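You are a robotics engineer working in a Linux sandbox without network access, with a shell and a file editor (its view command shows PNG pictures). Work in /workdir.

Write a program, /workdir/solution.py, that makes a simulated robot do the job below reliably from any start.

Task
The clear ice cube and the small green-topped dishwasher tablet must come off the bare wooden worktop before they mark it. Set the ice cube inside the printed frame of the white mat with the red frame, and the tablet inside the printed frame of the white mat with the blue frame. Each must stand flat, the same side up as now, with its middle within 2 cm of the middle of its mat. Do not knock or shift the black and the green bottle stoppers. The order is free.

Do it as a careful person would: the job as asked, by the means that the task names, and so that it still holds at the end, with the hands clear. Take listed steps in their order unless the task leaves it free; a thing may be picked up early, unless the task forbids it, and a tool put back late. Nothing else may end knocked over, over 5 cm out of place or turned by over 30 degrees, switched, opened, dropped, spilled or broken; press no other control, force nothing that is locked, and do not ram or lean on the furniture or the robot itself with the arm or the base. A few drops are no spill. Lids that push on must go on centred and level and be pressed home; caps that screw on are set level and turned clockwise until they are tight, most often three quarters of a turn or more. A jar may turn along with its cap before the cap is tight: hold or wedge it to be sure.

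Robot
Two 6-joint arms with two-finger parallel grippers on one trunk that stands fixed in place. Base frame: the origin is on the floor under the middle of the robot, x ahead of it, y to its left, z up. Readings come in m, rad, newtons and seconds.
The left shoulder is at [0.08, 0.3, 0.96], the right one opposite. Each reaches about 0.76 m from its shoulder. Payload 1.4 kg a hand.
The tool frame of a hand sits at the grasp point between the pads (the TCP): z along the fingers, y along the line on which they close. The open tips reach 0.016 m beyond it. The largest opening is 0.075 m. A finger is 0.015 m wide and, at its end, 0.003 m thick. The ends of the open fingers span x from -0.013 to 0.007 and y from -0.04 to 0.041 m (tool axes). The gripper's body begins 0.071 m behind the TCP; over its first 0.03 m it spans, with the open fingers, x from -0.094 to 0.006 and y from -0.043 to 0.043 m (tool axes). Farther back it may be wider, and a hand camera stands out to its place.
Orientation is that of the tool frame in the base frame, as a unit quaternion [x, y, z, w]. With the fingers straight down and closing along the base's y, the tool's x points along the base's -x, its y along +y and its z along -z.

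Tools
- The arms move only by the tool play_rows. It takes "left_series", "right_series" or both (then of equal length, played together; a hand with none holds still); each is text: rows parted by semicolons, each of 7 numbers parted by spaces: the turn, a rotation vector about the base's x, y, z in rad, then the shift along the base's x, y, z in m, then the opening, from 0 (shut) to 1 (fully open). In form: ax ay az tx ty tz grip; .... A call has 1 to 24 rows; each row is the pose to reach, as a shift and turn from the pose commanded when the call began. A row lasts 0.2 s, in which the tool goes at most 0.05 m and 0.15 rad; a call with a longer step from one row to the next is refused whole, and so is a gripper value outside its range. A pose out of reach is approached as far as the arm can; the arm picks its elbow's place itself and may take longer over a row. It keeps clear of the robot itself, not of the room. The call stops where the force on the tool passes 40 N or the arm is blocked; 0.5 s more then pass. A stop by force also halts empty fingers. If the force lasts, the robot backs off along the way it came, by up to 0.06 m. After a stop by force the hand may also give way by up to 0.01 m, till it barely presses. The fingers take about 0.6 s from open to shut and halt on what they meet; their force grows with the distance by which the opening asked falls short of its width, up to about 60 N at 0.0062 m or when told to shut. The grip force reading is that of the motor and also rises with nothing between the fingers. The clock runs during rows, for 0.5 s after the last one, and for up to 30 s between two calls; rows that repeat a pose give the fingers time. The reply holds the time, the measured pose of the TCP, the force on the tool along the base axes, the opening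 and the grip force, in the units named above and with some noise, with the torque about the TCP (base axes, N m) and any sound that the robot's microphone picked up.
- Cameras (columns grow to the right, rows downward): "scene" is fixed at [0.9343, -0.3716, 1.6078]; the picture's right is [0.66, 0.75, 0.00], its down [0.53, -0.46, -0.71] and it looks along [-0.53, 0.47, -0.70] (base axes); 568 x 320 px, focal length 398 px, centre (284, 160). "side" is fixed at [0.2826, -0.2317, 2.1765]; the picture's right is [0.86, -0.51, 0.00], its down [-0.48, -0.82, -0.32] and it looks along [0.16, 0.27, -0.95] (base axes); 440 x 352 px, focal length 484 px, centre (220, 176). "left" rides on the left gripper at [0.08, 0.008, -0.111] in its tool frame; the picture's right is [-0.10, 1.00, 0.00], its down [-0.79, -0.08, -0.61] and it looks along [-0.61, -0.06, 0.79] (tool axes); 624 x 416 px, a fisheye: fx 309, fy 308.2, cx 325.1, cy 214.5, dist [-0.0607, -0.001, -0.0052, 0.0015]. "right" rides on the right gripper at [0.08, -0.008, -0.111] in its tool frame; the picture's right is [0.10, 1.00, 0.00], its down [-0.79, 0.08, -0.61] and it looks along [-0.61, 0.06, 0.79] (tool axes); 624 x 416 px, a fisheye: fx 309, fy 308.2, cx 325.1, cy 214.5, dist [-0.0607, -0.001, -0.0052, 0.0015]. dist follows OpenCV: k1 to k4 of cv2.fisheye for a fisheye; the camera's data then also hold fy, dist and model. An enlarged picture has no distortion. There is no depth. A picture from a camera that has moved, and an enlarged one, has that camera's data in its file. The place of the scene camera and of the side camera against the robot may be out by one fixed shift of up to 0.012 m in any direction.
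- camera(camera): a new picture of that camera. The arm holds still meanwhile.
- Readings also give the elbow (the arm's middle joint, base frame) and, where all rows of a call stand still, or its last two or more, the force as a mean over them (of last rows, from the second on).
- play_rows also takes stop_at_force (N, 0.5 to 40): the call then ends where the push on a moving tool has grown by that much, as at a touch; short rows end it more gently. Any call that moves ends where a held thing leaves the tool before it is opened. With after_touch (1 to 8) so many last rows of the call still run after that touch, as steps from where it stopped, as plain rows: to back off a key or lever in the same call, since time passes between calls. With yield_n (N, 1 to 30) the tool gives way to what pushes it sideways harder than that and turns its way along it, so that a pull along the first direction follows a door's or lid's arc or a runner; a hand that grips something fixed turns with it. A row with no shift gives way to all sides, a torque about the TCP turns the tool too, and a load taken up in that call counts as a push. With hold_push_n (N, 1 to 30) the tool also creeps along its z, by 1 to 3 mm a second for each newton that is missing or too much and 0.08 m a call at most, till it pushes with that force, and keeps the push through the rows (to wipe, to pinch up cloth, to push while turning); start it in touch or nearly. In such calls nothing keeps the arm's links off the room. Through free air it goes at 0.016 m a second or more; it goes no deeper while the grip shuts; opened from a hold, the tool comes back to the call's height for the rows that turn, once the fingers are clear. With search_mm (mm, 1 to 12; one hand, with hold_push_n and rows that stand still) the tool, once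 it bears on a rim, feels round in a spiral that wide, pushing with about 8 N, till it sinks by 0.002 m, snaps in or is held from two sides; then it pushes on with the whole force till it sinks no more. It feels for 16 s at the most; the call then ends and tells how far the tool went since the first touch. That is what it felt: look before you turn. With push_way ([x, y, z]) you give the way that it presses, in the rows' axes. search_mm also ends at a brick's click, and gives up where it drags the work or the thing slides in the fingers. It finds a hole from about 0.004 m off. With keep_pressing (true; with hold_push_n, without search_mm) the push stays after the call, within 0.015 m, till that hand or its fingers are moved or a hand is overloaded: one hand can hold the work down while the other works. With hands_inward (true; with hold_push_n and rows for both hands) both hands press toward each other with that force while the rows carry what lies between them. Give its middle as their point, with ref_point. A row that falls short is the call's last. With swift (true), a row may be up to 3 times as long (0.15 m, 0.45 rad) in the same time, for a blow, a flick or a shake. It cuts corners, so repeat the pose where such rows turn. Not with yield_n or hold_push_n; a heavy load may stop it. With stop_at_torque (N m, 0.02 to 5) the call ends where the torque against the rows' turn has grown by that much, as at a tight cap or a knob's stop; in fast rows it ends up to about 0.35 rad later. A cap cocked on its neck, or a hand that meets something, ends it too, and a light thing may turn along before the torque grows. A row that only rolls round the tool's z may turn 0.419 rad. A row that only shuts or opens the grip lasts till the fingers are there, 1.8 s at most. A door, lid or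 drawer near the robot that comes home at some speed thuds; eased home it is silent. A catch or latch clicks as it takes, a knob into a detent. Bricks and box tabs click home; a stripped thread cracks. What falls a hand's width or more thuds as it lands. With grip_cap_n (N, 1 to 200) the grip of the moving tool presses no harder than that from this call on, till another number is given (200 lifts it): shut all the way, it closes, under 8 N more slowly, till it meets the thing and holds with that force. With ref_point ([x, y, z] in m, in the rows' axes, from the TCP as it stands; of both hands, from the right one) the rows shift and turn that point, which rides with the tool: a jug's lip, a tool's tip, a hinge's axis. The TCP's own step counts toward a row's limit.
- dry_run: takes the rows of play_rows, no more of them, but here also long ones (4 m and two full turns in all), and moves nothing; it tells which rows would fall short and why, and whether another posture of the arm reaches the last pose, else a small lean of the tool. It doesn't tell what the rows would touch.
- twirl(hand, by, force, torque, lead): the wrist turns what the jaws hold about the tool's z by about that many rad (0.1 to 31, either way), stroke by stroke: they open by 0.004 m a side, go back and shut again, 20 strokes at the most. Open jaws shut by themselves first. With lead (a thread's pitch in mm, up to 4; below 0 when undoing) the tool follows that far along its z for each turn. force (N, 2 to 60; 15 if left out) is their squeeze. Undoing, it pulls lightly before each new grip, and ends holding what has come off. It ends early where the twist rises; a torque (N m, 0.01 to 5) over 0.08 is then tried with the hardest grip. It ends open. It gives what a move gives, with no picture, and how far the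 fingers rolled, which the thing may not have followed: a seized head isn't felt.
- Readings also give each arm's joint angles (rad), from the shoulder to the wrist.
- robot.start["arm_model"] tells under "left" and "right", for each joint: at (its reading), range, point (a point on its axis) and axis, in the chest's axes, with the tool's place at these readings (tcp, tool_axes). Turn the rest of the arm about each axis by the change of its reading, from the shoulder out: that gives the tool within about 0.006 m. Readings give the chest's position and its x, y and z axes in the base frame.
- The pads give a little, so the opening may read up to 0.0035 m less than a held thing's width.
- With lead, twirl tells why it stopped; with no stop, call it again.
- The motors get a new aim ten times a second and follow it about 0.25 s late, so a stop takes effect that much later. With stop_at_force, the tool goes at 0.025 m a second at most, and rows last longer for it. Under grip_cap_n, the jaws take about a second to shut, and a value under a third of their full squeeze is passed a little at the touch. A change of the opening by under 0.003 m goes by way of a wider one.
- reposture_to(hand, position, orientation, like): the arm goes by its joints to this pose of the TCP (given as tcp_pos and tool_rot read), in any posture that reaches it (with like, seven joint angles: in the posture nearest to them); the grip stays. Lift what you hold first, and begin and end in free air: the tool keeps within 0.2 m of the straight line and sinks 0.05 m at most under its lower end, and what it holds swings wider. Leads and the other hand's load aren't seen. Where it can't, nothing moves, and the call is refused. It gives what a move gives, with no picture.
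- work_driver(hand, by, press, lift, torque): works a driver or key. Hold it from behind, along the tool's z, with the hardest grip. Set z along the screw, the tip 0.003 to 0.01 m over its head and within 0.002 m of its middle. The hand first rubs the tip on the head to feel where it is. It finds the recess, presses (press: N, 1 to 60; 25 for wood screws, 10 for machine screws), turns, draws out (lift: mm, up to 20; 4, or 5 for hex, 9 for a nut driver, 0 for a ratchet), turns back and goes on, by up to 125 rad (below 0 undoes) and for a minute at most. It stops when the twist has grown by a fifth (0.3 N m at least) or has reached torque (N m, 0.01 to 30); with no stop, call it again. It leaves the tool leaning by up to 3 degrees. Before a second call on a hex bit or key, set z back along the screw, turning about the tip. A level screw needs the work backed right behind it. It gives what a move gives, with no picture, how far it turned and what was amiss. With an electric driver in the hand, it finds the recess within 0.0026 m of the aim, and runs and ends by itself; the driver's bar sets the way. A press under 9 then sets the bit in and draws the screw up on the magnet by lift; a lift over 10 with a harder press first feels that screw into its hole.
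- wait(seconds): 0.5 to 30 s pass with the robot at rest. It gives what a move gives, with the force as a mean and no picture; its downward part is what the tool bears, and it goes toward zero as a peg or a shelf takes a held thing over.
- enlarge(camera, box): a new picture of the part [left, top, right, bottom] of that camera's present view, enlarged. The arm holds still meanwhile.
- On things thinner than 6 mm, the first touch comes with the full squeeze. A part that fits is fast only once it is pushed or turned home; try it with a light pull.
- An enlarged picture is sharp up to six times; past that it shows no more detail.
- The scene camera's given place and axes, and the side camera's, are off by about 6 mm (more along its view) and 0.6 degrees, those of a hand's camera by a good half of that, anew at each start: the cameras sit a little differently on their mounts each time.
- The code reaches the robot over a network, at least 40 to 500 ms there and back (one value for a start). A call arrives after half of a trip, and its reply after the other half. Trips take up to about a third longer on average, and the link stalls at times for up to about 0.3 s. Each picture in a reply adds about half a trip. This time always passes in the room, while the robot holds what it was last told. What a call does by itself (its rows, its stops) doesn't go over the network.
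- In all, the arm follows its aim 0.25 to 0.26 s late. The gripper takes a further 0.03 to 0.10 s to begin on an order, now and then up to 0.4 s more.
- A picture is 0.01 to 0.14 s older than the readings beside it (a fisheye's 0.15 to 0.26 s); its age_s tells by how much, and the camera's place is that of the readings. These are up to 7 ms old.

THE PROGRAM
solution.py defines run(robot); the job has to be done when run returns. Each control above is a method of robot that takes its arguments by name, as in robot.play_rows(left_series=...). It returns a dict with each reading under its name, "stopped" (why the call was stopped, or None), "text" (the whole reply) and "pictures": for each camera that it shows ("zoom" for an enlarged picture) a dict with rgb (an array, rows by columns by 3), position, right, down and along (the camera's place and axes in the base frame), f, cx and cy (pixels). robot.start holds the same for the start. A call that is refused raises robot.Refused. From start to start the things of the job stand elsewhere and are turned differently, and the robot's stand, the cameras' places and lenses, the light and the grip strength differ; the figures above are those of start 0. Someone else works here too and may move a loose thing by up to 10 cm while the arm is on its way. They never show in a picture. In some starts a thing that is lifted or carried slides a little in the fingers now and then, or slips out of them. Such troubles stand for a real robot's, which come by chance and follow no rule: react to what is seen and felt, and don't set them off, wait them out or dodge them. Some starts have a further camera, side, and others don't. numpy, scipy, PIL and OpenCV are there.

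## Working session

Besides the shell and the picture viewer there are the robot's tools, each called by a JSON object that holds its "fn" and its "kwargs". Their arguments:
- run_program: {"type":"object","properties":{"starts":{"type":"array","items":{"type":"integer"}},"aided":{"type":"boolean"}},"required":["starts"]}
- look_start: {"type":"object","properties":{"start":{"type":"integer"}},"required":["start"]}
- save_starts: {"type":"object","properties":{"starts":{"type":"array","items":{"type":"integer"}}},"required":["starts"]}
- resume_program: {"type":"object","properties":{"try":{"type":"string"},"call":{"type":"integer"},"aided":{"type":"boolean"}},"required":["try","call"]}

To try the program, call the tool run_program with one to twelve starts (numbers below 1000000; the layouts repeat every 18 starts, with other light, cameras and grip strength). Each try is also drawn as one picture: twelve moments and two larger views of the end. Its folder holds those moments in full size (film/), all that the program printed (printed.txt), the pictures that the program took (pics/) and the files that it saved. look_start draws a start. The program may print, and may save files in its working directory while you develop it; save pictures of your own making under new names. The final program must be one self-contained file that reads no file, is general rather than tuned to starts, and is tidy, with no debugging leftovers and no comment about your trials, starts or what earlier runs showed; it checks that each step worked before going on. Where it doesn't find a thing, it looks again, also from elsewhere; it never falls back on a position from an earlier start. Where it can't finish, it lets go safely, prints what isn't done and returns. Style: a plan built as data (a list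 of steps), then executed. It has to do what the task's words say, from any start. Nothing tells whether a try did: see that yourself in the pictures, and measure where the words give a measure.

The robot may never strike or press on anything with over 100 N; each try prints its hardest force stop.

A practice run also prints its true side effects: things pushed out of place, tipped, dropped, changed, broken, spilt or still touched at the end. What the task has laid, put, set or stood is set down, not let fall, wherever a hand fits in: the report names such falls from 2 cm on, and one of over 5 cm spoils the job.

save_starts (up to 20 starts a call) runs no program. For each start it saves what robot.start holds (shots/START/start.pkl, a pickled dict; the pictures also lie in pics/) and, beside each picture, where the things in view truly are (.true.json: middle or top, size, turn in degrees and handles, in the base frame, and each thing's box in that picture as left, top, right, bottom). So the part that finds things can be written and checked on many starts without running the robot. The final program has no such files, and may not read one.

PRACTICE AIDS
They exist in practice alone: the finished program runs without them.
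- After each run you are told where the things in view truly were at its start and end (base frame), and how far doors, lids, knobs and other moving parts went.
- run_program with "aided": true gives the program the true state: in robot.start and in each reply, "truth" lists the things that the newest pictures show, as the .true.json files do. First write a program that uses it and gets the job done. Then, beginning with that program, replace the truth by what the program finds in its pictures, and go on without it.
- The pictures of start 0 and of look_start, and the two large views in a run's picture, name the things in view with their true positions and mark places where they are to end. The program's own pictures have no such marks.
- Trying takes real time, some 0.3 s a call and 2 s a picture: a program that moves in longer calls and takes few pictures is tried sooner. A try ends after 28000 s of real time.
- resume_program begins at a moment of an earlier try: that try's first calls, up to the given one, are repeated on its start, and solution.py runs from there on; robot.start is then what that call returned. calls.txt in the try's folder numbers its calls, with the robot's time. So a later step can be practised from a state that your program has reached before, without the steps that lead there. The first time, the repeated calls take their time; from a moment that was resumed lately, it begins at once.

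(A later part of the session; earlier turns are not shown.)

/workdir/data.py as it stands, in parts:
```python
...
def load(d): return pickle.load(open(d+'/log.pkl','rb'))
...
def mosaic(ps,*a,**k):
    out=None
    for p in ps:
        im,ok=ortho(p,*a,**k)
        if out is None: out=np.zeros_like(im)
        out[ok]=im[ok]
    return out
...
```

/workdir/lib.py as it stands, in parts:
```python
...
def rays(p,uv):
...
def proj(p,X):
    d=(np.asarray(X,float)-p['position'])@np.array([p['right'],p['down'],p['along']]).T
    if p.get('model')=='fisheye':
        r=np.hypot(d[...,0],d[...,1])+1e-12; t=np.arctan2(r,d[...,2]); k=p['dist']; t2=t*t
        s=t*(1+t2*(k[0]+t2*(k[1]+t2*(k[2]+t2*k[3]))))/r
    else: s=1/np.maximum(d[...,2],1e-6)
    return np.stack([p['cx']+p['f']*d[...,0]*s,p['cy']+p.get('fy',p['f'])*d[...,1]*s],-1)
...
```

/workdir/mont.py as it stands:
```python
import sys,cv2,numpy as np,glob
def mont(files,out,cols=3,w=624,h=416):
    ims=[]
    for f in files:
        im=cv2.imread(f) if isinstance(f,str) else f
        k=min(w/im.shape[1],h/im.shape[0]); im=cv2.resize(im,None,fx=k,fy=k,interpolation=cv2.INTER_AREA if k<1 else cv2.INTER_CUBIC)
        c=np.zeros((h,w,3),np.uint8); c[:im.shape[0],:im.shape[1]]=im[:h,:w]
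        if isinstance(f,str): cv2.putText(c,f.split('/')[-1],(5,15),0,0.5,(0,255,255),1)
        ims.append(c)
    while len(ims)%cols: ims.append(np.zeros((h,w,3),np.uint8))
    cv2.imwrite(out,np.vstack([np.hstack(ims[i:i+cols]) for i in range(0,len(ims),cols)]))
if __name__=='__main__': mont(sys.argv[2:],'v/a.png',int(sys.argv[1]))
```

View /workdir/v/a.png

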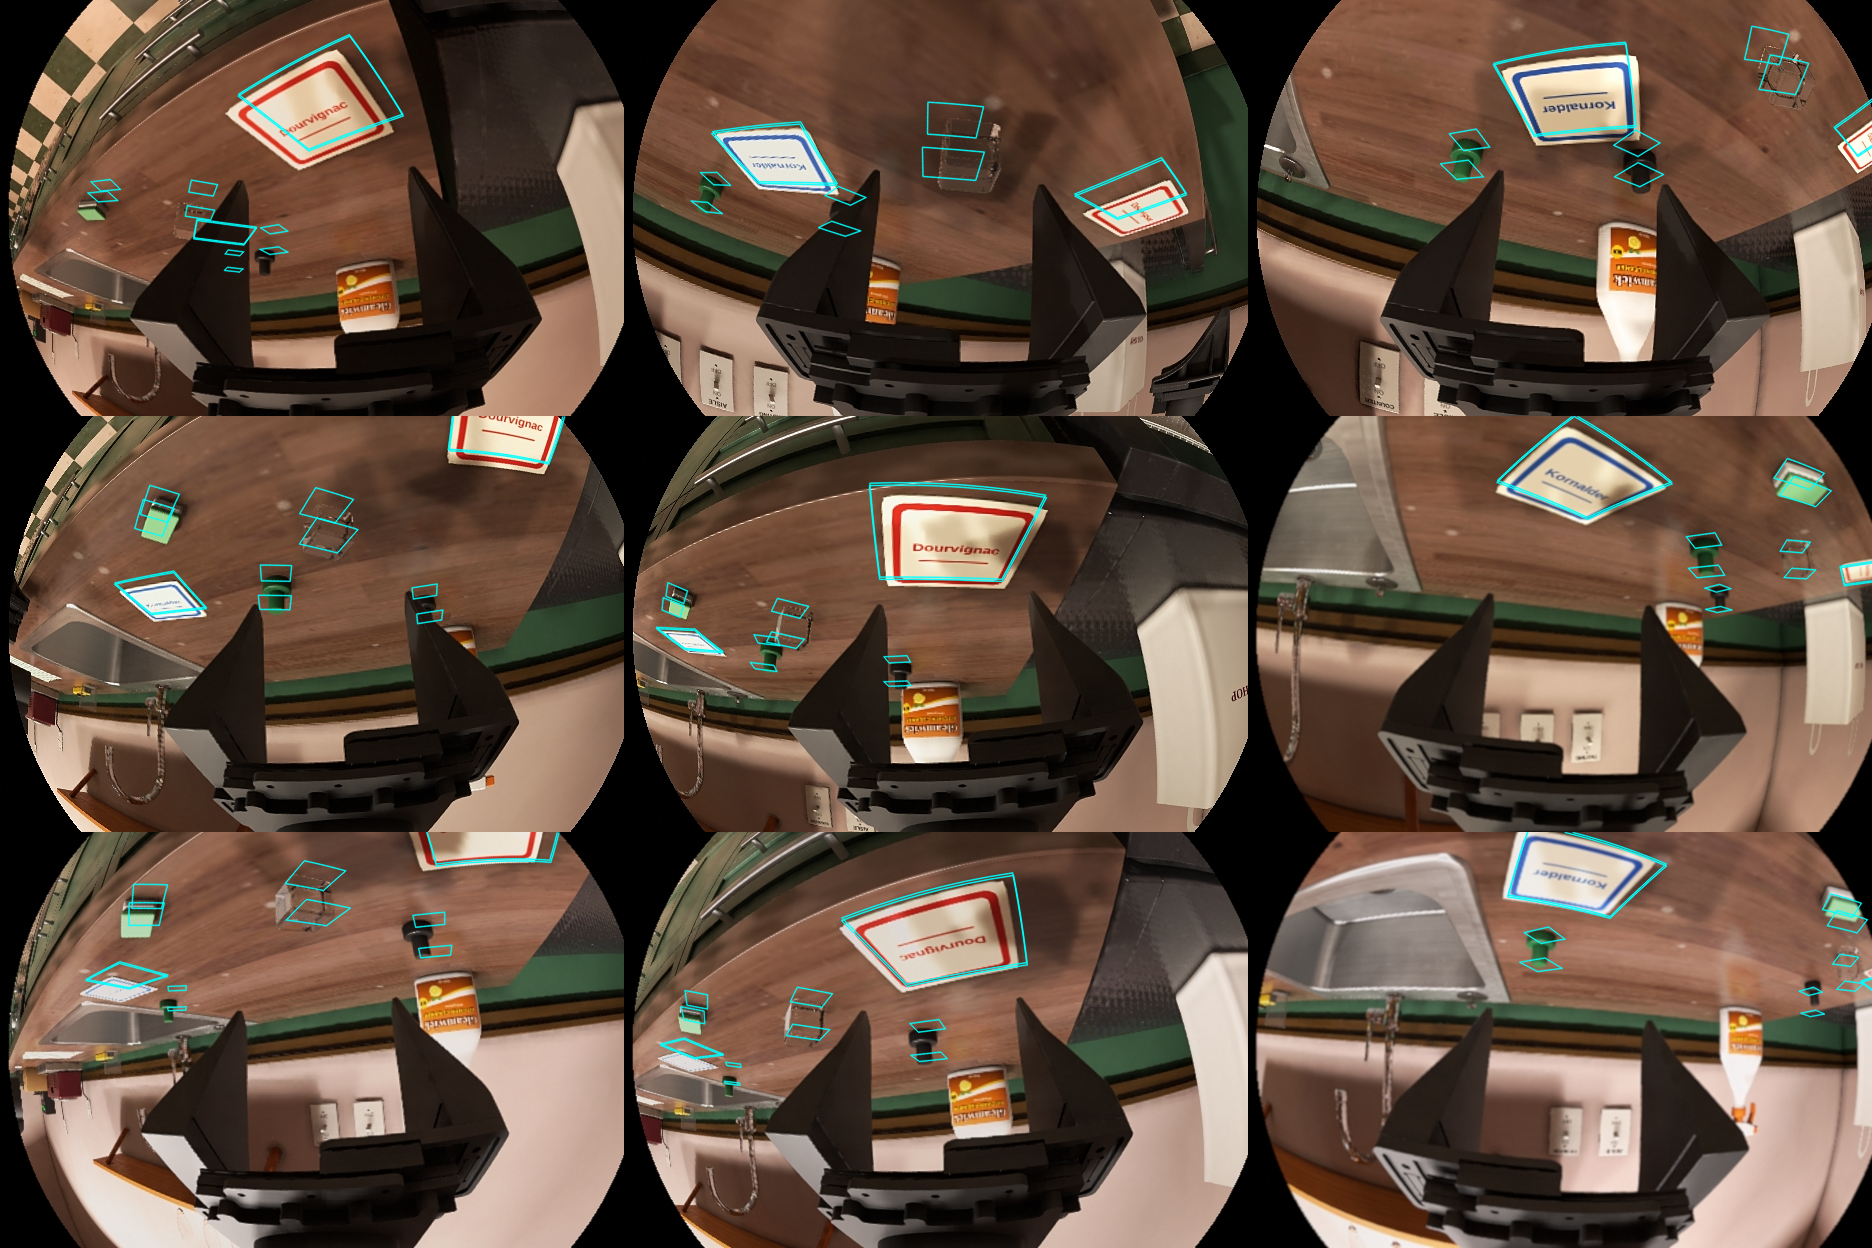

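```bash
cd /workdir; python3 - <<'E'
from data import *
from mont import mont
ims=[]
L=load('runs/006_start0')
ps=[e[2]['pictures']['zoom'] for e in L if e[0]=='tile' and e[1]=='side']
im=mosaic(ps,0.53,0.65,-0.19,-0.07,0.0002).astype(float)
for prof in (im[250:270].mean(0),im[:,200:220].mean(1)):
    r=prof[:,0]; d=np.abs(np.diff(prof[:,0]))+np.abs(np.diff(prof[:,2])); d=np.convolve(d,np.hanning(7),'same')
    pk=[i for i in range(1,len(d)-1) if d[i]>d[i-1] and d[i]>=d[i+1] and d[i]>30]
    print(np.array(pk)*0.2)
ims.append(im[:,:,::-1].astype(np.uint8))
ims.append([e for e in L if e[0]=='handzoom'][0][2]['pictures']['zoom']['rgb'][:,:,::-1])
L=load('runs/006_start3'); ims.append([e for e in L if e[0]=='handzoom'][1][2]['pictures']['zoom']['rgb'][:,:,::-1])
mont(ims,'v/a.png',3,624,624)
# pixel convention of enlarged fisheye pictures
for i in (0,3,6):
  L=load(f'runs/006_start{i}')
  for k,e in enumerate(L):
    if e[0]=='handzoom':
        z=e[2]['pictures']['zoom']; p=L[k-1][2]['pictures'][e[1]]
        g=np.stack(np.meshgrid(np.arange(624)+.5,np.arange(624)+.5),-1)
        u=(proj(p,p['position']+rays(z,g))-0.5).astype(np.float32)
        a=cv2.remap(p['rgb'],u[...,0],u[...,1],cv2.INTER_CUBIC).astype(np.float32).mean(2); b=cv2.GaussianBlur(z['rgb'].astype(np.float32).mean(2),(0,0),2)
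        M=np.eye(2,3,dtype=np.float32); c,M=cv2.findTransformECC(b,a,M,cv2.MOTION_AFFINE)
        print(round(c,3),M.round(3).ravel(),(M@[312,312,1]-312).round(2),z['f'],z['cx'],z['cy'])
E
```

```text
[ 13.4  19.2  23.8  44.6  46.   51.8  53.2  81.6  84.8  86.6  87.8  96.8
 101.2 107.2]
[ 0.2  5.8 10.4 33.8 35.  43.8 46.4 47.8 50.  83.4 87.8 93.8]
0.939 [ 1.003 -0.01   3.822  0.009  0.979  5.405] [1.62 1.86] 701.2 301.9 656.9
0.989 [ 9.99e-01 -4.00e-03  1.69e+00  1.00e-03  9.99e-01  8.00e-02] [-0.01 -0.03] 789.0 301.7 557.1
0.991 [ 9.990e-01  1.000e-03 -5.400e-01 -0.000e+00  9.970e-01  1.134e+00] [-0.54  0.16] 716.7 339.8 641.2
0.989 [ 1.    -0.    -0.108 -0.003  1.003 -0.569] [-0.28 -0.74] 810.6 312.2 514.2
0.85 [ 1.002e+00 -2.000e-03 -1.125e+00 -7.000e-03  9.610e-01  2.373e+01] [-0.96  9.3 ] 694.8 343.0 656.6
0.988 [ 1.    -0.001 -0.109 -0.001  1.    -0.013] [-0.32 -0.21] 780.8 301.8 572.1
```

View /workdir/v/a.png

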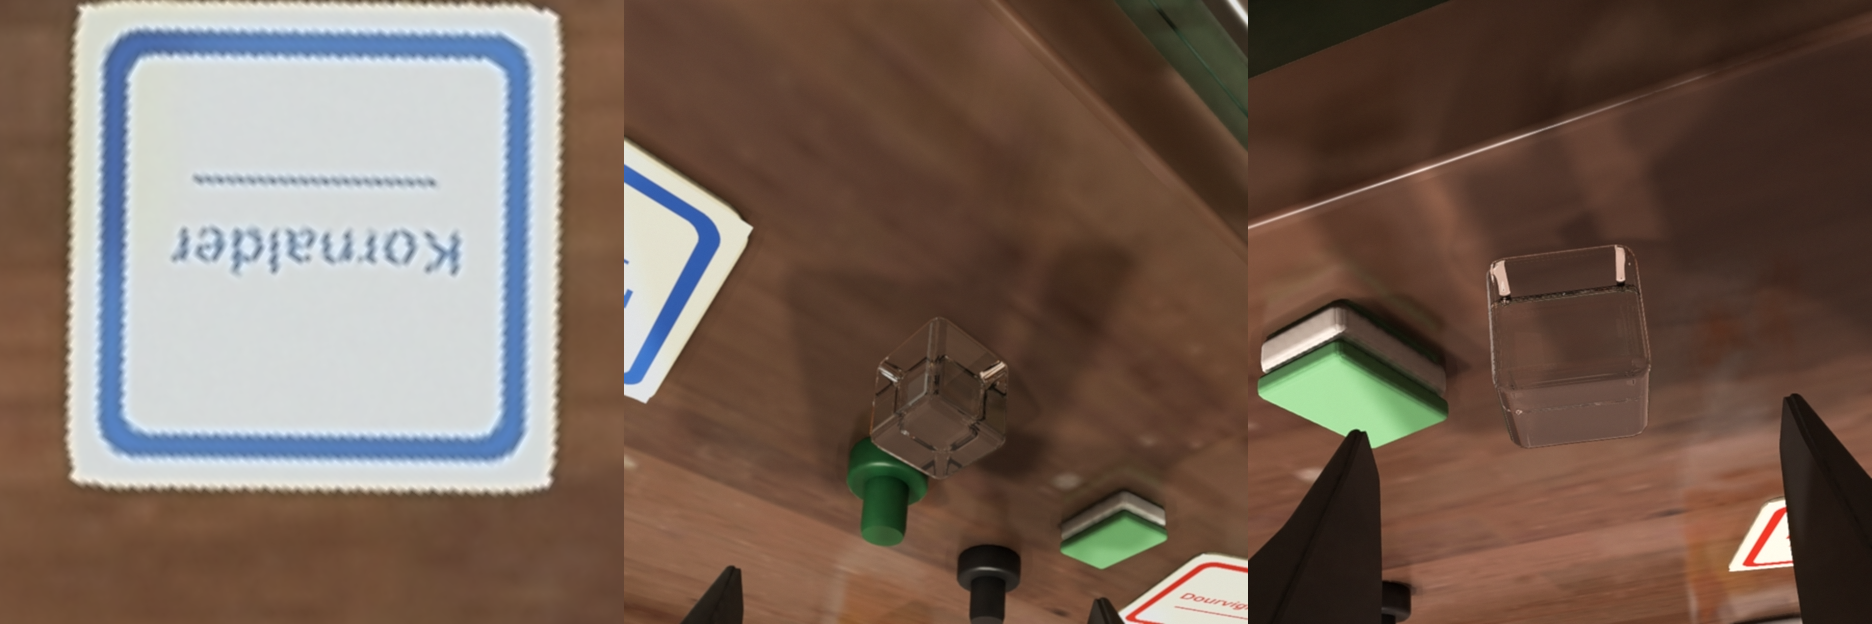

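```bash
cd /workdir; mkdir -p src; cat > src/a_head.py <<'E'
"""Set the ice cube on the red-framed mat and the dishwasher tablet on the blue-framed mat."""
from collections import namedtuple
from functools import cached_property

import cv2
import numpy as np
from scipy.ndimage import map_coordinates, maximum_filter
from scipy.spatial.transform import Rotation

UP = np.array([0.0, 0.0, 1.0])
DEG = np.pi / 180
WORKTOP_Z = 0.91

Kind = namedtuple("Kind", "half height period least_score")
ICE, TABLET = "ice cube", "tablet"
RED_MAT, BLUE_MAT = "red-framed mat", "blue-framed mat"
GREEN_STOPPER, BLACK_STOPPER = "green stopper", "black stopper"
KINDS = {
    RED_MAT: Kind((0.047, 0.047), 0.002, 90 * DEG, 0.40),
    BLUE_MAT: Kind((0.047, 0.047), 0.002, 90 * DEG, 0.40),
    TABLET: Kind((0.019, 0.0135), 0.016, 180 * DEG, 0.60),
    GREEN_STOPPER: Kind((0.016, 0.016), 0.035, 0.0, 0.55),
    BLACK_STOPPER: Kind((0.016, 0.016), 0.035, 0.0, 0.55),
    ICE: Kind((0.016, 0.016), 0.032, 90 * DEG, 0.40),
}
MATS = (RED_MAT, BLUE_MAT)
STOPPERS = (GREEN_STOPPER, BLACK_STOPPER)
MAT_OF = {ICE: RED_MAT, TABLET: BLUE_MAT}
FRAME_INNER, FRAME_OUTER = 0.0365, 0.0411


def unit(vectors):
    return vectors / (np.linalg.norm(vectors, axis=-1, keepdims=True) + 1e-12)


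def turn(vector):
    return Rotation.from_rotvec(vector).as_matrix()


def wrap(angle, period=2 * np.pi):
    return (angle + period / 2) % period - period / 2


def towards(heading):
    return np.array([np.cos(heading), np.sin(heading), 0.0])


def on_worktop(place, height=0.0):
    place = np.asarray(place, float)[..., :2]
    return np.concatenate([place, np.full(place.shape[:-1] + (1,), WORKTOP_Z + height)], -1)


def apart(a, b):
    return float(np.hypot(a[0] - b[0], a[1] - b[1]))


def grid(*axes):
    return np.stack(np.meshgrid(*axes, indexing="ij"), -1)


def blur(image, sigma):
    return cv2.GaussianBlur(image, (0, 0), sigma)
E
cat > src/b_view.py <<'E'


# ---------------------------------------------------------------- pictures

class View:
    """A picture with the place and the lens of its camera."""

    def __init__(self, picture):
        self.rgb = np.asarray(picture["rgb"], np.float32)
        self.eye = np.array(picture["position"], float)
        self.axes = Rotation.from_matrix([picture[k] for k in ("right", "down", "along")]).as_matrix()
        self.focal = np.array([picture["f"], picture.get("fy", picture["f"])], float)
        self.centre = np.array([picture["cx"], picture["cy"]], float)
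        self.fisheye = picture["dist"] if picture.get("model") == "fisheye" else None
        self.size = np.array(self.rgb.shape[1::-1])
        self.hidden = np.zeros(self.rgb.shape[:2], np.uint8)

    def lens(self, local):
        """Pixels of points given in the camera's axes."""
        if self.fisheye is None:
            scale = 1 / np.maximum(local[..., 2], 1e-4)
        else:
            radius = np.hypot(local[..., 0], local[..., 1]) + 1e-12
            angle = np.arctan2(radius, local[..., 2])
            bend = np.polyval([*self.fisheye[::-1], 1.0], np.minimum(angle, 1.3) ** 2)
            scale = angle * bend / radius
        return self.centre + self.focal * local[..., :2] * scale[..., None]

    def project(self, points):
        return self.lens((points - self.eye) @ self.axes.T)

    def sample(self, image, pixels):
        where = [pixels[..., 1].ravel() - 0.5, pixels[..., 0].ravel() - 0.5]
        return map_coordinates(image, where, order=1, mode="nearest").reshape(pixels.shape[:-1])

    def shows(self, pixels):
        inside = ((pixels > 3) & (pixels < self.size - 3)).all(-1)
        if self.fisheye is not None:
            inside &= np.linalg.norm((pixels - self.centre) / self.focal, axis=-1) < 0.98
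        cell = np.clip(pixels, 0, self.size - 1).astype(int)
        return inside & (self.hidden[cell[..., 1], cell[..., 0]] == 0)

    def pixels_per_metre(self, point):
        return self.focal[0] / np.linalg.norm(point - self.eye)

    @cached_property
    def light(self):
        return np.log(self.rgb @ np.float32([0.35, 0.45, 0.2]) + 12)

    @cached_property
    def dark(self):
        return -np.log(self.rgb[..., 0] + 12)

    @cached_property
    def green(self):
        red, green = self.rgb[..., 0], self.rgb[..., 1]
        return (green - red) / (green + red + 24)

    @cached_property
    def blue(self):
        red, blue = self.rgb[..., 0], self.rgb[..., 2]
        return (blue - red) / (blue + red + 24)

    @cached_property
    def wood(self):
        green, blue = blur(self.green, 1.5), blur(self.blue, 1.5)
        return ((green < -0.025) & (green > -0.3) & (blue < -0.04) & (blue > -0.42)).astype(np.float32)

    @cached_property
    def lines(self):
        """Structure tensor of the finest detail, which the wood lacks and the edges of the ice have."""
        fine = blur(self.light, 0.7) - blur(self.light, 1.8)
        across, down = (cv2.Sobel(fine, cv2.CV_32F, *order, scale=1 / 8) for order in ((1, 0), (0, 1)))
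        return [blur(product, 1.0) for product in (across * across, across * down, down * down)]

    def line_strength(self, pixels, normals):
        xx, xy, yy = (self.sample(part, pixels) for part in self.lines)
        x, y = normals[..., 0], normals[..., 1]
        return 0.5 * np.log(np.maximum(xx * x * x + 2 * xy * x * y + yy * y * y, 0) + 1e-3 ** 2)
E
cat > src/c_outline.py <<'E'


# ---------------------------------------------------------------- outlines of the things

# Points on an edge, with its direction, the way out of the thing, and the picture channel that drops by
# about `contrast` from `gap` inside the edge to `gap` outside it.
Edges = namedtuple("Edges", "points tangents outward channel contrast gap")


def box_corners(half, low, high):
    return grid([-half[0], half[0]], [-half[1], half[1]], [low, high]).reshape(-1, 3)


def drum_corners(radius, low, high):
    angles = np.arange(12) * np.pi / 6
    return np.array([[radius * np.cos(a), radius * np.sin(a), z] for a in angles for z in (low, high)])


def flatten(points, eye, middle):
    ray = unit(middle - eye)
    side = unit(np.cross(ray, np.eye(3)[np.argmin(np.abs(ray))]))
    offsets = points - eye
    return np.float32(np.c_[offsets @ side, offsets @ np.cross(ray, side)] / (offsets @ ray)[:, None])


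def silhouette(corners, eye, rounding, spacing):
    """Points, tangents and outward normals on the outline of a rounded convex solid as seen from the eye."""
    middle = corners.mean(0)
    first = corners[cv2.convexHull(flatten(corners, eye, middle), returnPoints=False).ravel()]
    sides = np.roll(first, -1, 0) - first
    outward = unit(np.cross(first - eye, sides))
    outward *= np.sign(np.sum(outward * (first - middle), -1, keepdims=True))
    seen_length = np.linalg.norm(np.cross(sides, unit(first - eye)), axis=-1)
    counts = np.round(seen_length / spacing).astype(int)
    index = np.repeat(np.arange(len(first)), counts)
    along = np.concatenate([(np.arange(n) + 0.75) / (n + 0.5) for n in counts])[:, None]
    return first[index] + along * sides[index] + rounding * outward[index], unit(sides)[index], outward[index]


def square(half, reach, count, height):
    """Points, tangents and outward normals on the sides of a level square, up to `reach` from their middles."""
    outward = np.repeat([towards(k * np.pi / 2) for k in range(4)], count, 0)
    tangents = np.cross(UP, outward)
    along = np.tile(np.linspace(-reach, reach, count), 4)[:, None]
    return half * outward + along * tangents + height * UP, tangents, outward


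def stopper_outline(eye):
    solids = drum_corners(0.0148, 0.001, 0.0115), drum_corners(0.0078, 0.012, 0.034)
    parts = []
    for own, other in (solids, solids[::-1]):
        edge = silhouette(own, eye, 0.001, 0.004)
        cover = cv2.convexHull(flatten(other, eye, other.mean(0)))
        beside = flatten(edge[0] + 0.002 * edge[2], eye, other.mean(0))
        free = [cv2.pointPolygonTest(cover, tuple(map(float, p)), False) < 0 for p in beside]
        parts.append([array[free] for array in edge])
    return [np.concatenate(pair) for pair in zip(*parts)]


def outline(name, pose, eye):
    """The edges that a thing standing at pose (x, y, yaw) shows to the eye."""
    axes, foot = turn(pose[2] * UP), on_worktop(pose)
    eye = (eye - foot) @ axes
    half, height = np.array(KINDS[name].half), KINDS[name].height
    if name in MATS:
        inner = square(FRAME_INNER, 0.028, 6, height)
        outer = square(FRAME_OUTER, 0.028, 6, height)
        frame = [np.concatenate(pair) for pair in zip(inner, (outer[0], outer[1], -outer[2]))]
        edges = [Edges(*frame, "light", 0.2, 0.0023),
                 Edges(*silhouette(box_corners(half, 0.0005, height), eye, 0, 0.012), "light", 0.4, 0.003)]
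    elif name == TABLET:
        green_layer = box_corners(half - 0.0015, 0.0115, height - 0.0015)
        edges = [Edges(*silhouette(green_layer, eye, 0.0015, 0.004), "green", 0.12, 0.003)]
    elif name == GREEN_STOPPER:
        edges = [Edges(*stopper_outline(eye), "green", 0.15, 0.003)]
    elif name == BLACK_STOPPER:
        edges = [Edges(*stopper_outline(eye), "dark", 0.4, 0.003)]
    else:
        core = box_corners(half - ICE_ROUNDING, ICE_ROUNDING, height - ICE_ROUNDING)
        edges = [Edges(*silhouette(core, eye, ICE_ROUNDING - 0.0003, 0.003), "lines", 0.8, 0.0025)]
    return [e._replace(points=e.points @ axes.T + foot, tangents=e.tangents @ axes.T, outward=e.outward @ axes.T)
            for e in edges]


def in_picture(view, edges):
    """Pixels and unit normals of the edge points, and their gap in pixels."""
    pixels = view.project(edges.points)
    tangents = unit(view.project(edges.points + 1e-4 * edges.tangents) - pixels)
    normals = tangents[:, ::-1] * [1, -1]
    gaps = np.sum((view.project(edges.points + edges.gap * edges.outward) - pixels) * normals, -1)
    return pixels, normals * np.sign(gaps)[:, None], np.abs(gaps)


def edge_response(view, edges, pixels, normals, gaps):
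    """How strongly the picture shows the edges at these pixels; 1 is a clear edge."""
    if edges.channel == "lines":
        step = np.clip(gaps, 4.0, 9.0)[..., None] * normals
        outside = np.maximum(view.line_strength(pixels + step, normals), view.line_strength(pixels + 1.6 * step, normals))
        return (view.line_strength(pixels, normals) - outside) / edges.contrast
    step = np.maximum(gaps, 0.9)[..., None] * normals
    channel = getattr(view, edges.channel)
    return (view.sample(channel, pixels - step) - view.sample(channel, pixels + step)) / edges.contrast


def match(view, all_edges, place=None):
    """Share of an outline that the picture confirms, for each placing (a function from points to pixels)."""
    total, seen, count = 0.0, 0.0, 0
    for edges in all_edges:
        pixels, normals, gaps = in_picture(view, edges)
        if place:
            pixels = place(edges.points)
        shown = view.shows(pixels)
        response = np.tanh(edge_response(view, edges, pixels, normals, gaps))
        total, seen, count = total + (response * shown).sum(-1), seen + shown.sum(-1), count + len(gaps)
    return total / np.maximum(seen, 0.6 * count + 1e-9)


def best_pose(view, name, guess, radius, step, yaws):
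    """The best matching pose on a grid round the guess, and its score."""
    steps = np.arange(-radius, radius + 1e-9, step)
    shifts = grid(steps, steps, [0.0]).reshape(-1, 1, 3)
    best = -1.0, np.array(guess)
    for yaw in yaws:
        pose = np.array([guess[0], guess[1], yaw])
        scores = match(view, outline(name, pose, view.eye), lambda points: view.project(points + shifts))
        if scores.max() > best[0]:
            best = scores.max(), pose + shifts[scores.argmax(), 0]
    return best


def polish(view, name, pose):
    yaws = pose[2] + (np.arange(-6, 7, 2) * DEG if KINDS[name].period else np.zeros(1))
    return best_pose(view, name, pose, 0.0021, 0.0007, yaws)


def blob_map(view, name, cells, cell):
    """A cheap measure, over a grid on the worktop, of where a thing may be."""
    pixels = view.project(on_worktop(cells, KINDS[name].height * (0.85 if name == TABLET else 0.45)))
    shown = view.shows(pixels)
    if name in MATS:
        light = view.sample(view.light, pixels)
        ink = np.minimum(cv2.morphologyEx(light, cv2.MORPH_BLACKHAT, np.ones((7, 7))), 0.4) * shown
        paper = cv2.morphologyEx(light, cv2.MORPH_CLOSE, np.ones((7, 7)))
        ink *= np.clip((paper - blur(light, 0.08 / cell) + 0.1) / 0.3, 0, 1)
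        radius = np.linalg.norm(grid(*[np.arange(-28, 29) * cell] * 2), axis=-1)
        return cv2.filter2D(ink, -1, np.float32((radius > 0.037) & (radius < 0.05)))
    if name == ICE:
        detail = np.log(blur(view.lines[0] + view.lines[2], 1.5) + 1e-3 ** 2)
        detail = view.sample(detail, pixels)
        detail = np.minimum(detail - np.median(detail[shown]), 3.0)
        wood = blur(view.sample(view.wood, pixels), 0.012 / cell)
        plain = view.sample(view.wood, pixels) * shown
        around = blur(detail * plain, 0.03 / cell) / (blur(plain, 0.03 / cell) + 1e-3)
        return (blur(detail * plain, 0.01 / cell) - around) * (wood > 0.55) * shown
    values = view.sample(view.dark if name == BLACK_STOPPER else view.green, pixels)
    ring = cv2.dilate(blur(values, 0.004 / cell), np.ones((3, 3)))
    opened = cv2.morphologyEx(ring, cv2.MORPH_OPEN, np.ones((31, 31)))
    return (blur(values, 0.008 / cell) - opened) * shown


def looks_right(view, name, pose):
    """Colour checks that tell things of a like outline apart."""
    def mean(channel, points):
        pixels = view.project(points @ turn(pose[2] * UP).T + on_worktop(pose))
        shown = view.shows(pixels)
        return np.mean(view.sample(channel, pixels)[shown]) if shown.any() else np.nan

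    if name in MATS:
        frame = square((FRAME_INNER + FRAME_OUTER) / 2, 0.028, 6, 0.002)[0]
        tint = mean(view.blue, frame) - mean(view.blue, square(0.029, 0.025, 6, 0.002)[0])
        return tint > 0.02 if name == BLUE_MAT else tint < -0.02
    if name == TABLET:
        top = square(0.007, 0.005, 2, 0.016)[0]
        return 0.02 < mean(view.green, top) < 0.3
    if name == ICE:
        return True
    body = square(0.005, 0.004, 2, 0.012)[0]
    wood_around = mean(view.wood, square(0.035, 0.025, 4, 0.0)[0]) > 0.3
    return wood_around and (mean(view.green, body) > 0.07) == (name == GREEN_STOPPER)


def search(view, name, low, high, tries=6):
    """Matches of a thing within a rectangle of the worktop as (score, pose), the best first."""
    cell, margin = 0.002, 0.05
    cells = grid(*[np.arange(a - margin, b + margin, cell) for a, b in zip(low, high)])
    if not view.shows(view.project(on_worktop(cells))).any():
        return []
    blobs = blob_map(view, name, cells, cell)
    peaks = (blobs == maximum_filter(blobs, 13)) & (blobs > 0) & ((cells >= low) & (cells <= high)).all(-1)
    yaws = np.arange(0, KINDS[name].period + 1e-6, 7.5 * DEG)[:-1] if KINDS[name].period else [0.0]
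    found = []
    for place in cells[peaks][np.argsort(-blobs[peaks])[:tries]]:
        score, pose = best_pose(view, name, [*place, 0], 0.014, 0.002, yaws)
        if score > 0.4 * KINDS[name].least_score:
            score, pose = polish(view, name, pose)
            if looks_right(view, name, pose):
                found.append((score, pose))
    return sorted(found, key=lambda entry: -entry[0])
E
sed -i 's/^FRAME_INNER.*/&\nICE_ROUNDING = 0.003/' src/a_head.py
cat > build.sh <<'E'
#!/bin/bash
cd /workdir; cat src/[a-y]_*.py > sol.py
if [ "$1" = dev ]; then cat sol.py src/z_dev.py > solution.py; elif [ "$1" = final ]; then cp sol.py solution.py; fi
E
chmod +x build.sh; ./build.sh
cat >> data.py <<'E'
def big(base,tiles,k=3):
    p=dict(base); h,w=base['rgb'].shape[:2]
    p['rgb']=cv2.resize(base['rgb'],None,fx=k,fy=k,interpolation=cv2.INTER_CUBIC)
    for a in('f','cx','cy'): p[a]=base[a]*k
    for t in tiles:
        s=p['f']/t['f']; M=np.array([[s,0,p['cx']-t['cx']*s+(s-1)/2],[0,s,p['cy']-t['cy']*s+(s-1)/2]])
        cv2.warpAffine(t['rgb'],M,(w*k,h*k),dst=p['rgb'],flags=cv2.INTER_CUBIC,borderMode=cv2.BORDER_TRANSPARENT)
    return p
def truth(tr):
    out={}; mats=sorted([t for t in tr if t['name']=='beer mat'],key=lambda t:-t['centre'][1]); st=[t for t in tr if t['name']=='bottle stopper']
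    P=lambda t:np.array([*t['centre'][:2],np.radians(t['yaw'])])
    for t in tr:
        if t['name']=='ice cube': out['ice cube']=P(t)
        if t['name']=='dishwasher tablet': out['tablet']=P(t)
    if len(mats)==2: out['red-framed mat'],out['blue-framed mat']=map(P,mats)
    if len(st)==2: out['black stopper'],out['green stopper']=map(P,st)
    return out
E
cat > t_fixed.py <<'E'
from data import *
from sol import *
import time,sys
for i in range(9):
    L=load(f'runs/006_start{i}'); s=L[0][1]; T=truth(s['truth'])
    for cam in('scene','side'):
        v=View(big(s['pictures'][cam],[e[2]['pictures']['zoom'] for e in L if e[0]=='tile' and e[1]==cam]))
        t0=time.time(); out=[]
        for n in KINDS:
            f=search(v,n,(0.3,-0.65),(0.98,0.45),tries=10 if n==ICE else 6)
            good=[x for x in f if apart(x[1],T[n])<0.03]; bad=[x for x in f if apart(x[1],T[n])>=0.03]
            g=good[0] if good else None
            out.append((n[:5]+' %.2f/%.2f %3.0f,%3.0f,%3.0f'%(g[0],bad[0][0] if bad else 0,*((g[1]-T[n])[:2]*1000),wrap(g[1][2]-T[n][2],KINDS[n].period)/DEG if KINDS[n].period else 0)) if g else n[:5]+' MISS/%.2f'%(bad[0][0] if bad else 0))
        print(i,cam[:2],' | '.join(out),'%.1fs'%(time.time()-t0))
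E
python3 t_fixed.py
```

```text
0 sc red-f 1.00/0.48  -8,  6,  1 | blue- 0.97/0.00  -9,  4,  1 | table 0.95/0.61  -9,  3, -1 | green 0.99/0.54  -9,  5,  0 | black 0.94/0.51  -7,  4,  0 | ice c 0.81/0.78  -8,  4,  0 2.7s
0 si red-f 0.78/0.28 -18,-18,  0 | blue- 0.98/0.00 -19,-12,  1 | table 0.97/0.79 -19,-15,  1 | green 0.99/0.71 -19,-13,  0 | black 0.81/0.54 -21,-14,  0 | ice c 0.95/0.74 -17,-13,  1 2.9s
1 sc red-f 0.99/0.21  11,  7,  1 | blue- 0.99/0.21  10,  4,  0 | table 0.92/0.88   9,  6,  1 | green 0.99/0.67  12,  5,  0 | black 0.96/0.61  11,  5,  0 | ice c MISS/0.48 3.0s
1 si red-f 0.99/0.24   3, -7,  1 | blue- 0.98/0.22   5, -9,  0 | table 0.94/0.71   3, -9,  1 | green 0.98/0.67   6,-10,  0 | black MISS/0.55 | ice c 0.91/0.89   3,-10, -3 3.0s
2 sc red-f 1.00/0.43  -5,-13,  1 | blue- 0.99/0.00  -1,-13,  2 | table 0.96/0.52  -4,-13,  0 | green 0.99/0.68  -2,-11,  0 | black MISS/0.88 | ice c 0.68/0.82  -4,-21,  7 3.0s
2 si red-f 0.99/0.37  -7, -7,  1 | blue- 0.97/0.00  -7, -9, -0 | table 0.94/0.64  -6, -8,  0 | green 0.88/0.66  -6, -7,  0 | black MISS/0.70 | ice c MISS/0.90 2.8s
3 sc red-f 0.99/0.26  -1,  7, -2 | blue- 0.99/0.41   0,  9,  1 | table 0.96/0.64  -1,  8, -1 | green 0.99/0.50  -2,  8,  0 | black 0.97/0.60  -2,  8,  0 | ice c MISS/0.77 3.0s
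3 si red-f 0.99/0.27  -3,  8, -0 | blue- 0.74/0.24  -8,  6,  1 | table 0.96/0.65  -6,  8, -1 | green 0.82/0.70  -6,  6,  0 | black 0.66/0.72  -8,  5,  0 | ice c MISS/0.97 3.0s
4 sc red-f 0.98/0.39 -10,-21, -1 | blue- 0.84/0.00 -10,-26,  1 | table 0.96/0.00 -11,-24,  3 | green MISS/0.39 | black 0.79/0.86  -5, -8,  0 | ice c 0.83/0.68 -11,-22, -2 2.8s
4 si red-f 0.90/0.46  -5, 11,  0 | blue- 0.93/0.00  -4,  9,  1 | table 0.91/0.64  -7,  8, -1 | green 0.85/0.61  -8,  9,  0 | black MISS/0.68 | ice c MISS/0.83 2.9s
5 sc red-f 0.99/0.17  12,  5, -1 | blue- 0.99/0.00  10,  1,  0 | table 0.93/0.64   9,  1, -0 | green 0.99/0.67  11,  3,  0 | black 0.94/0.57  13,  4,  0 | ice c 0.82/0.86  11,  2,  5 3.1s
5 si red-f 0.99/0.30   4, -1, -1 | blue- 0.99/0.19   6, -4,  0 | table 0.97/0.75   3, -3, -0 | green 0.98/0.73   4, -3,  0 | black MISS/0.61 | ice c MISS/0.84 2.6s
6 sc red-f 0.77/0.29 -11, -4,  1 | blue- 0.82/0.00  -9,-15,  0 | table 0.93/0.83 -11, -9,  1 | green 0.97/0.41  -7,-16,  0 | black 0.93/0.63  -8, -1,  0 | ice c 0.90/0.64 -10, -6,  3 2.8s
6 si red-f 0.92/0.39  -8, -0,  1 | blue- 0.70/0.00  -4, -5,  0 | table 0.74/0.67  -7, -4,  1 | green 0.93/0.00  -3, -4,  0 | black MISS/0.66 | ice c 0.93/0.88  -6, -2, -1 2.8s
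7 sc red-f 0.99/0.24   8, 14, -2 | blue- 0.77/0.00   6, 11,  0 | table 0.95/0.82   7, 11, -1 | green 0.96/0.61   6, 11,  0 | black 0.94/0.61  10, 13,  0 | ice c 0.69/0.48   8, 12, 10 3.0s
7 si red-f 0.99/0.30   8,  4,  0 | blue- 0.98/0.39  10,  1,  0 | table 0.97/0.69   8,  2,  1 | green 0.99/0.73   9,  1,  0 | black 0.90/0.87  11,  4,  0 | ice c 0.86/0.72   9,  3,  1 2.7s
8 sc red-f 0.97/0.29  13, 14,  1 | blue- 0.99/0.00  11, 10,  1 | table 0.97/0.60  10, 11,  0 | green 0.99/0.62  12,  8,  0 | black 0.95/0.64  17, 13,  0 | ice c 0.81/0.82  12, 12,  1 2.9s
8 si red-f 0.96/0.29   6,  5, -1 | blue- 0.97/0.00   5,  5, -2 | table 0.95/0.78   6,  5, -2 | green 0.99/0.67   2,  6,  0 | black 0.86/0.74   4,  3,  0 | ice c MISS/0.87 2.9s
```

```bash
cd /workdir; cat > t_col.py <<'E'
from data import *
from sol import *
from mont import mont
ims=[]
for i in [0,4,6,7,17,18,21,22,25,27,33,35]:
    s=pickle.load(open(f'shots/{i}/start.pkl','rb'))
    for cam in('scene','side'):
        p=s['pictures'][cam]; rgb=blur(p['rgb'].astype(np.float32),1.0); R,G,B=rgb.transpose(2,0,1)
        hue=np.degrees(np.arctan2(G-B,R-G)); sat=(R-B)/(R+B+24)
        m=(hue<36)&(hue>-10)&(sat>0.05)&(sat<0.42)
        im=p['rgb'][:,:,::-1].copy(); im[~m]=im[~m]//2+np.uint8([110,0,0]); ims.append(im)
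mont(ims,'v/a.png',4,460,280)
E
python3 t_col.py
```

```text
(no output)
```

View /workdir/v/a.png

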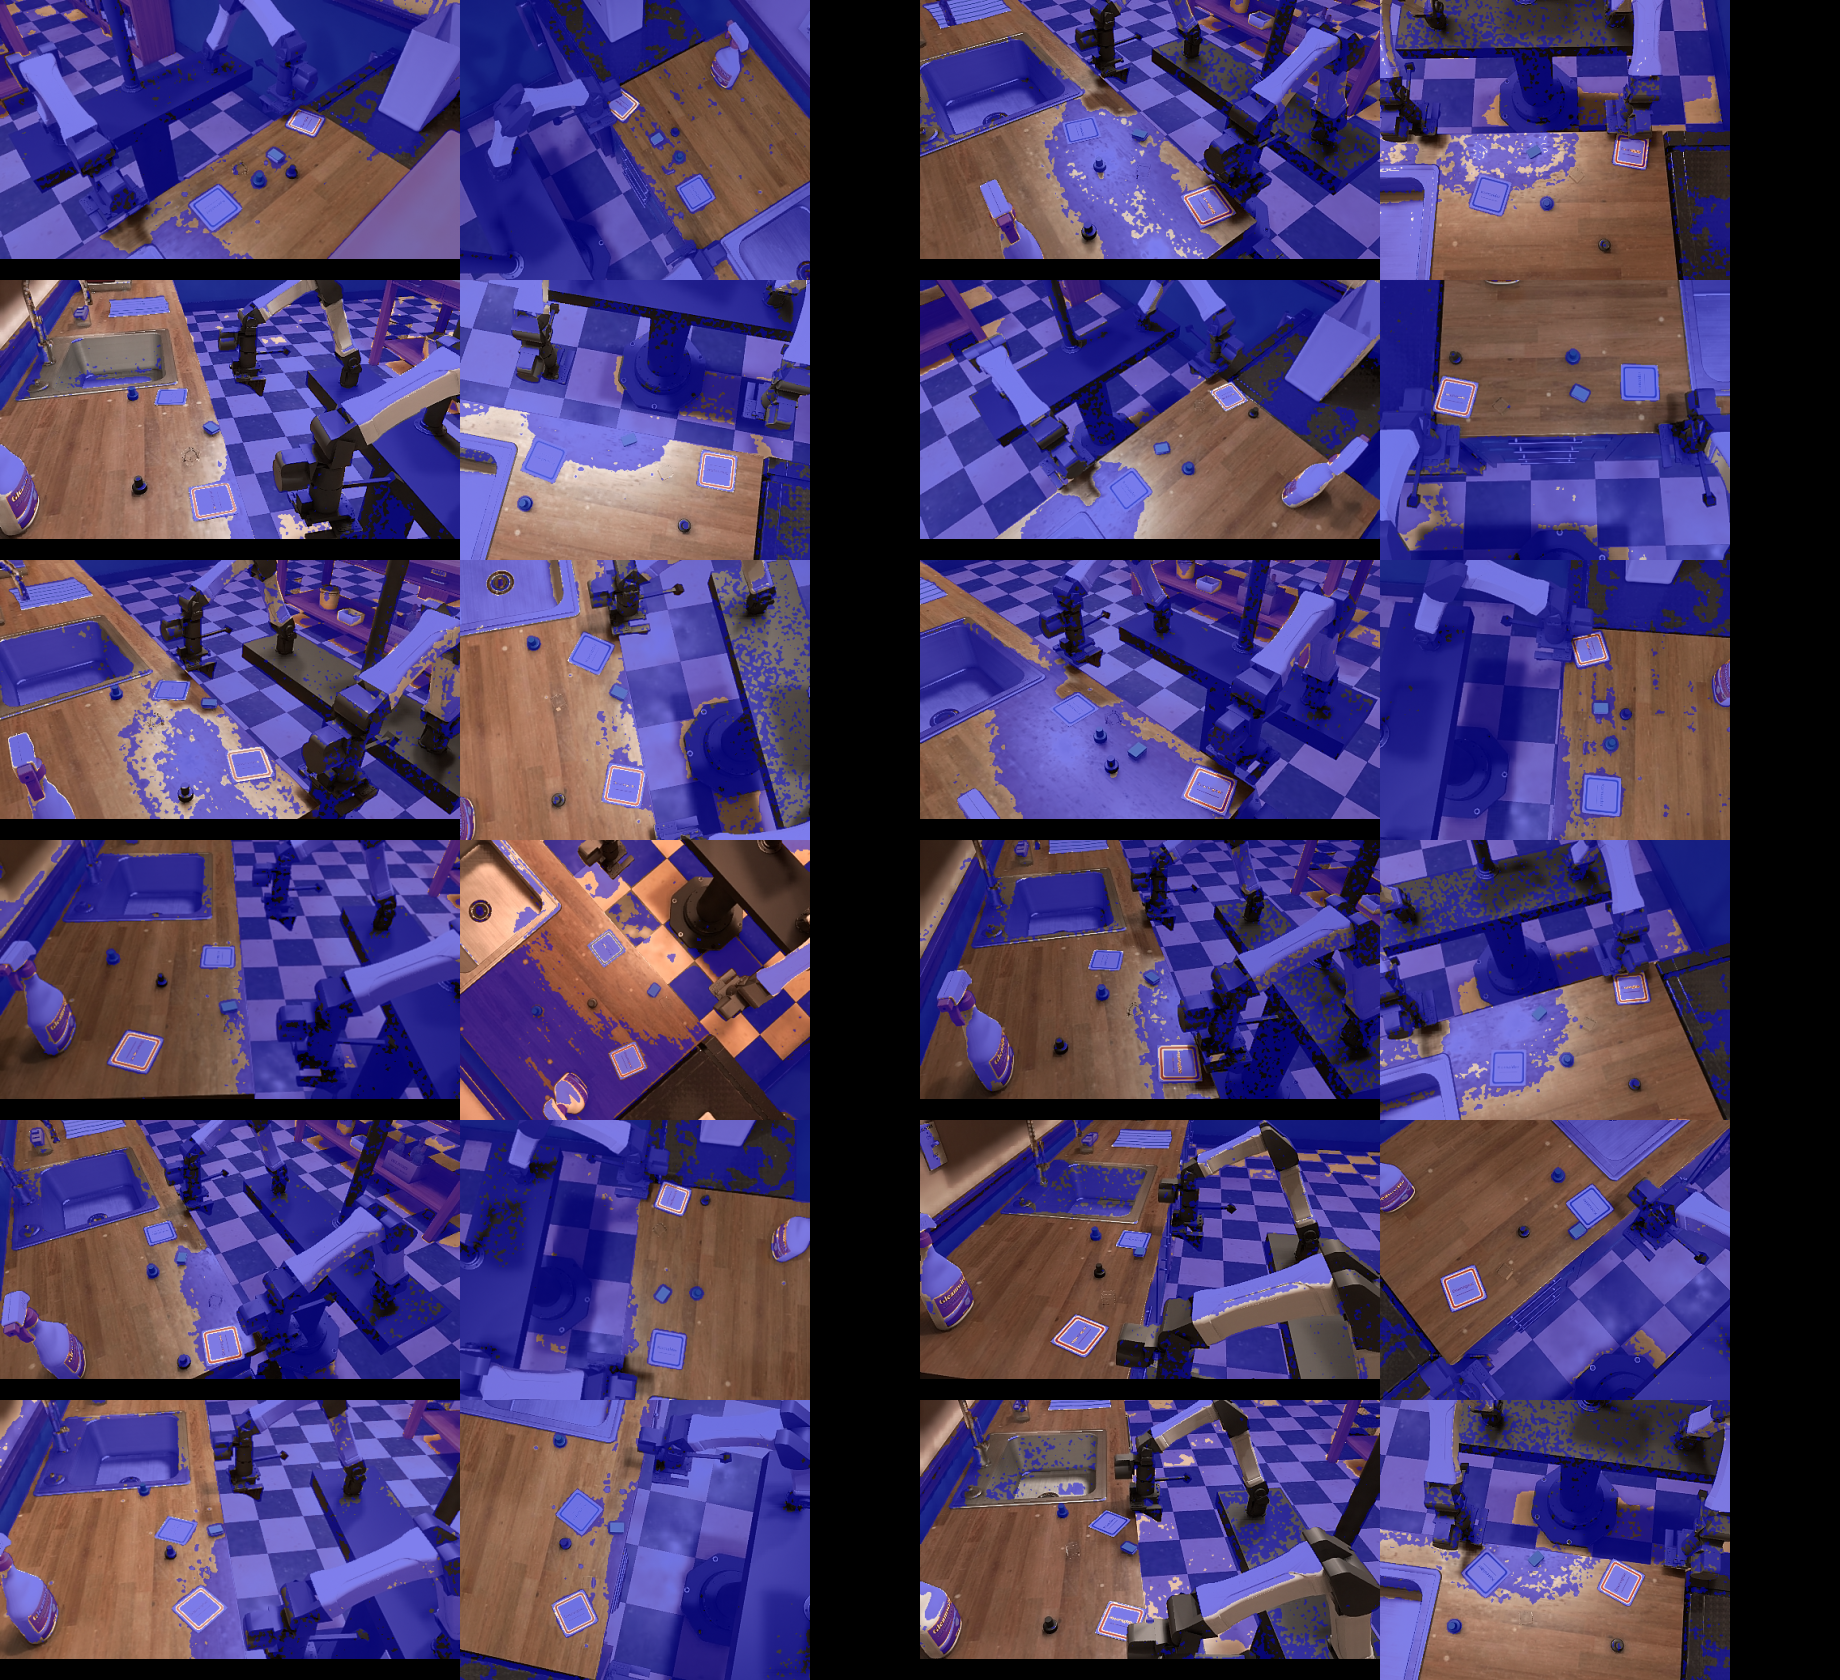

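```bash
cd /workdir; cat > t_det.py <<'E'
from data import *
from sol import *
from mont import mont
ims=[]
def crop(v,X,r):
    u=v.project(X).astype(int); d=0.5*np.log(v.lines[0]+v.lines[2]+1e-7)
    d=np.clip((d-np.log(0.0005))/np.log(60)*255,0,255).astype(np.uint8)
    d=cv2.copyMakeBorder(d,r,r,r,r,cv2.BORDER_CONSTANT)[u[1]:u[1]+2*r,u[0]:u[0]+2*r]
    return cv2.applyColorMap(d,cv2.COLORMAP_INFERNO)
for i in (1,2,4,5,6,7):
    L=load(f'runs/006_start{i}'); s=L[0][1]; T=truth(s['truth']); X=on_worktop(T[ICE],0.016)
    for cam in('scene','side'):
        v=View(big(s['pictures'][cam],[e[2]['pictures']['zoom'] for e in L if e[0]=='tile' and e[1]==cam])); ims.append(crop(v,X,100))
        v=View([e for e in L if e[0]=='zoom' and e[1]==cam][0][2]['pictures']['zoom']); ims.append(crop(v,X,130))
    v=View([e for e in L if e[0]=='handzoom'][0][2]['pictures']['zoom']); ims.append(crop(v,X,170))
mont(ims,'v/a.png',5,280,280)
E
python3 t_det.py
```

```text
(no output)
```

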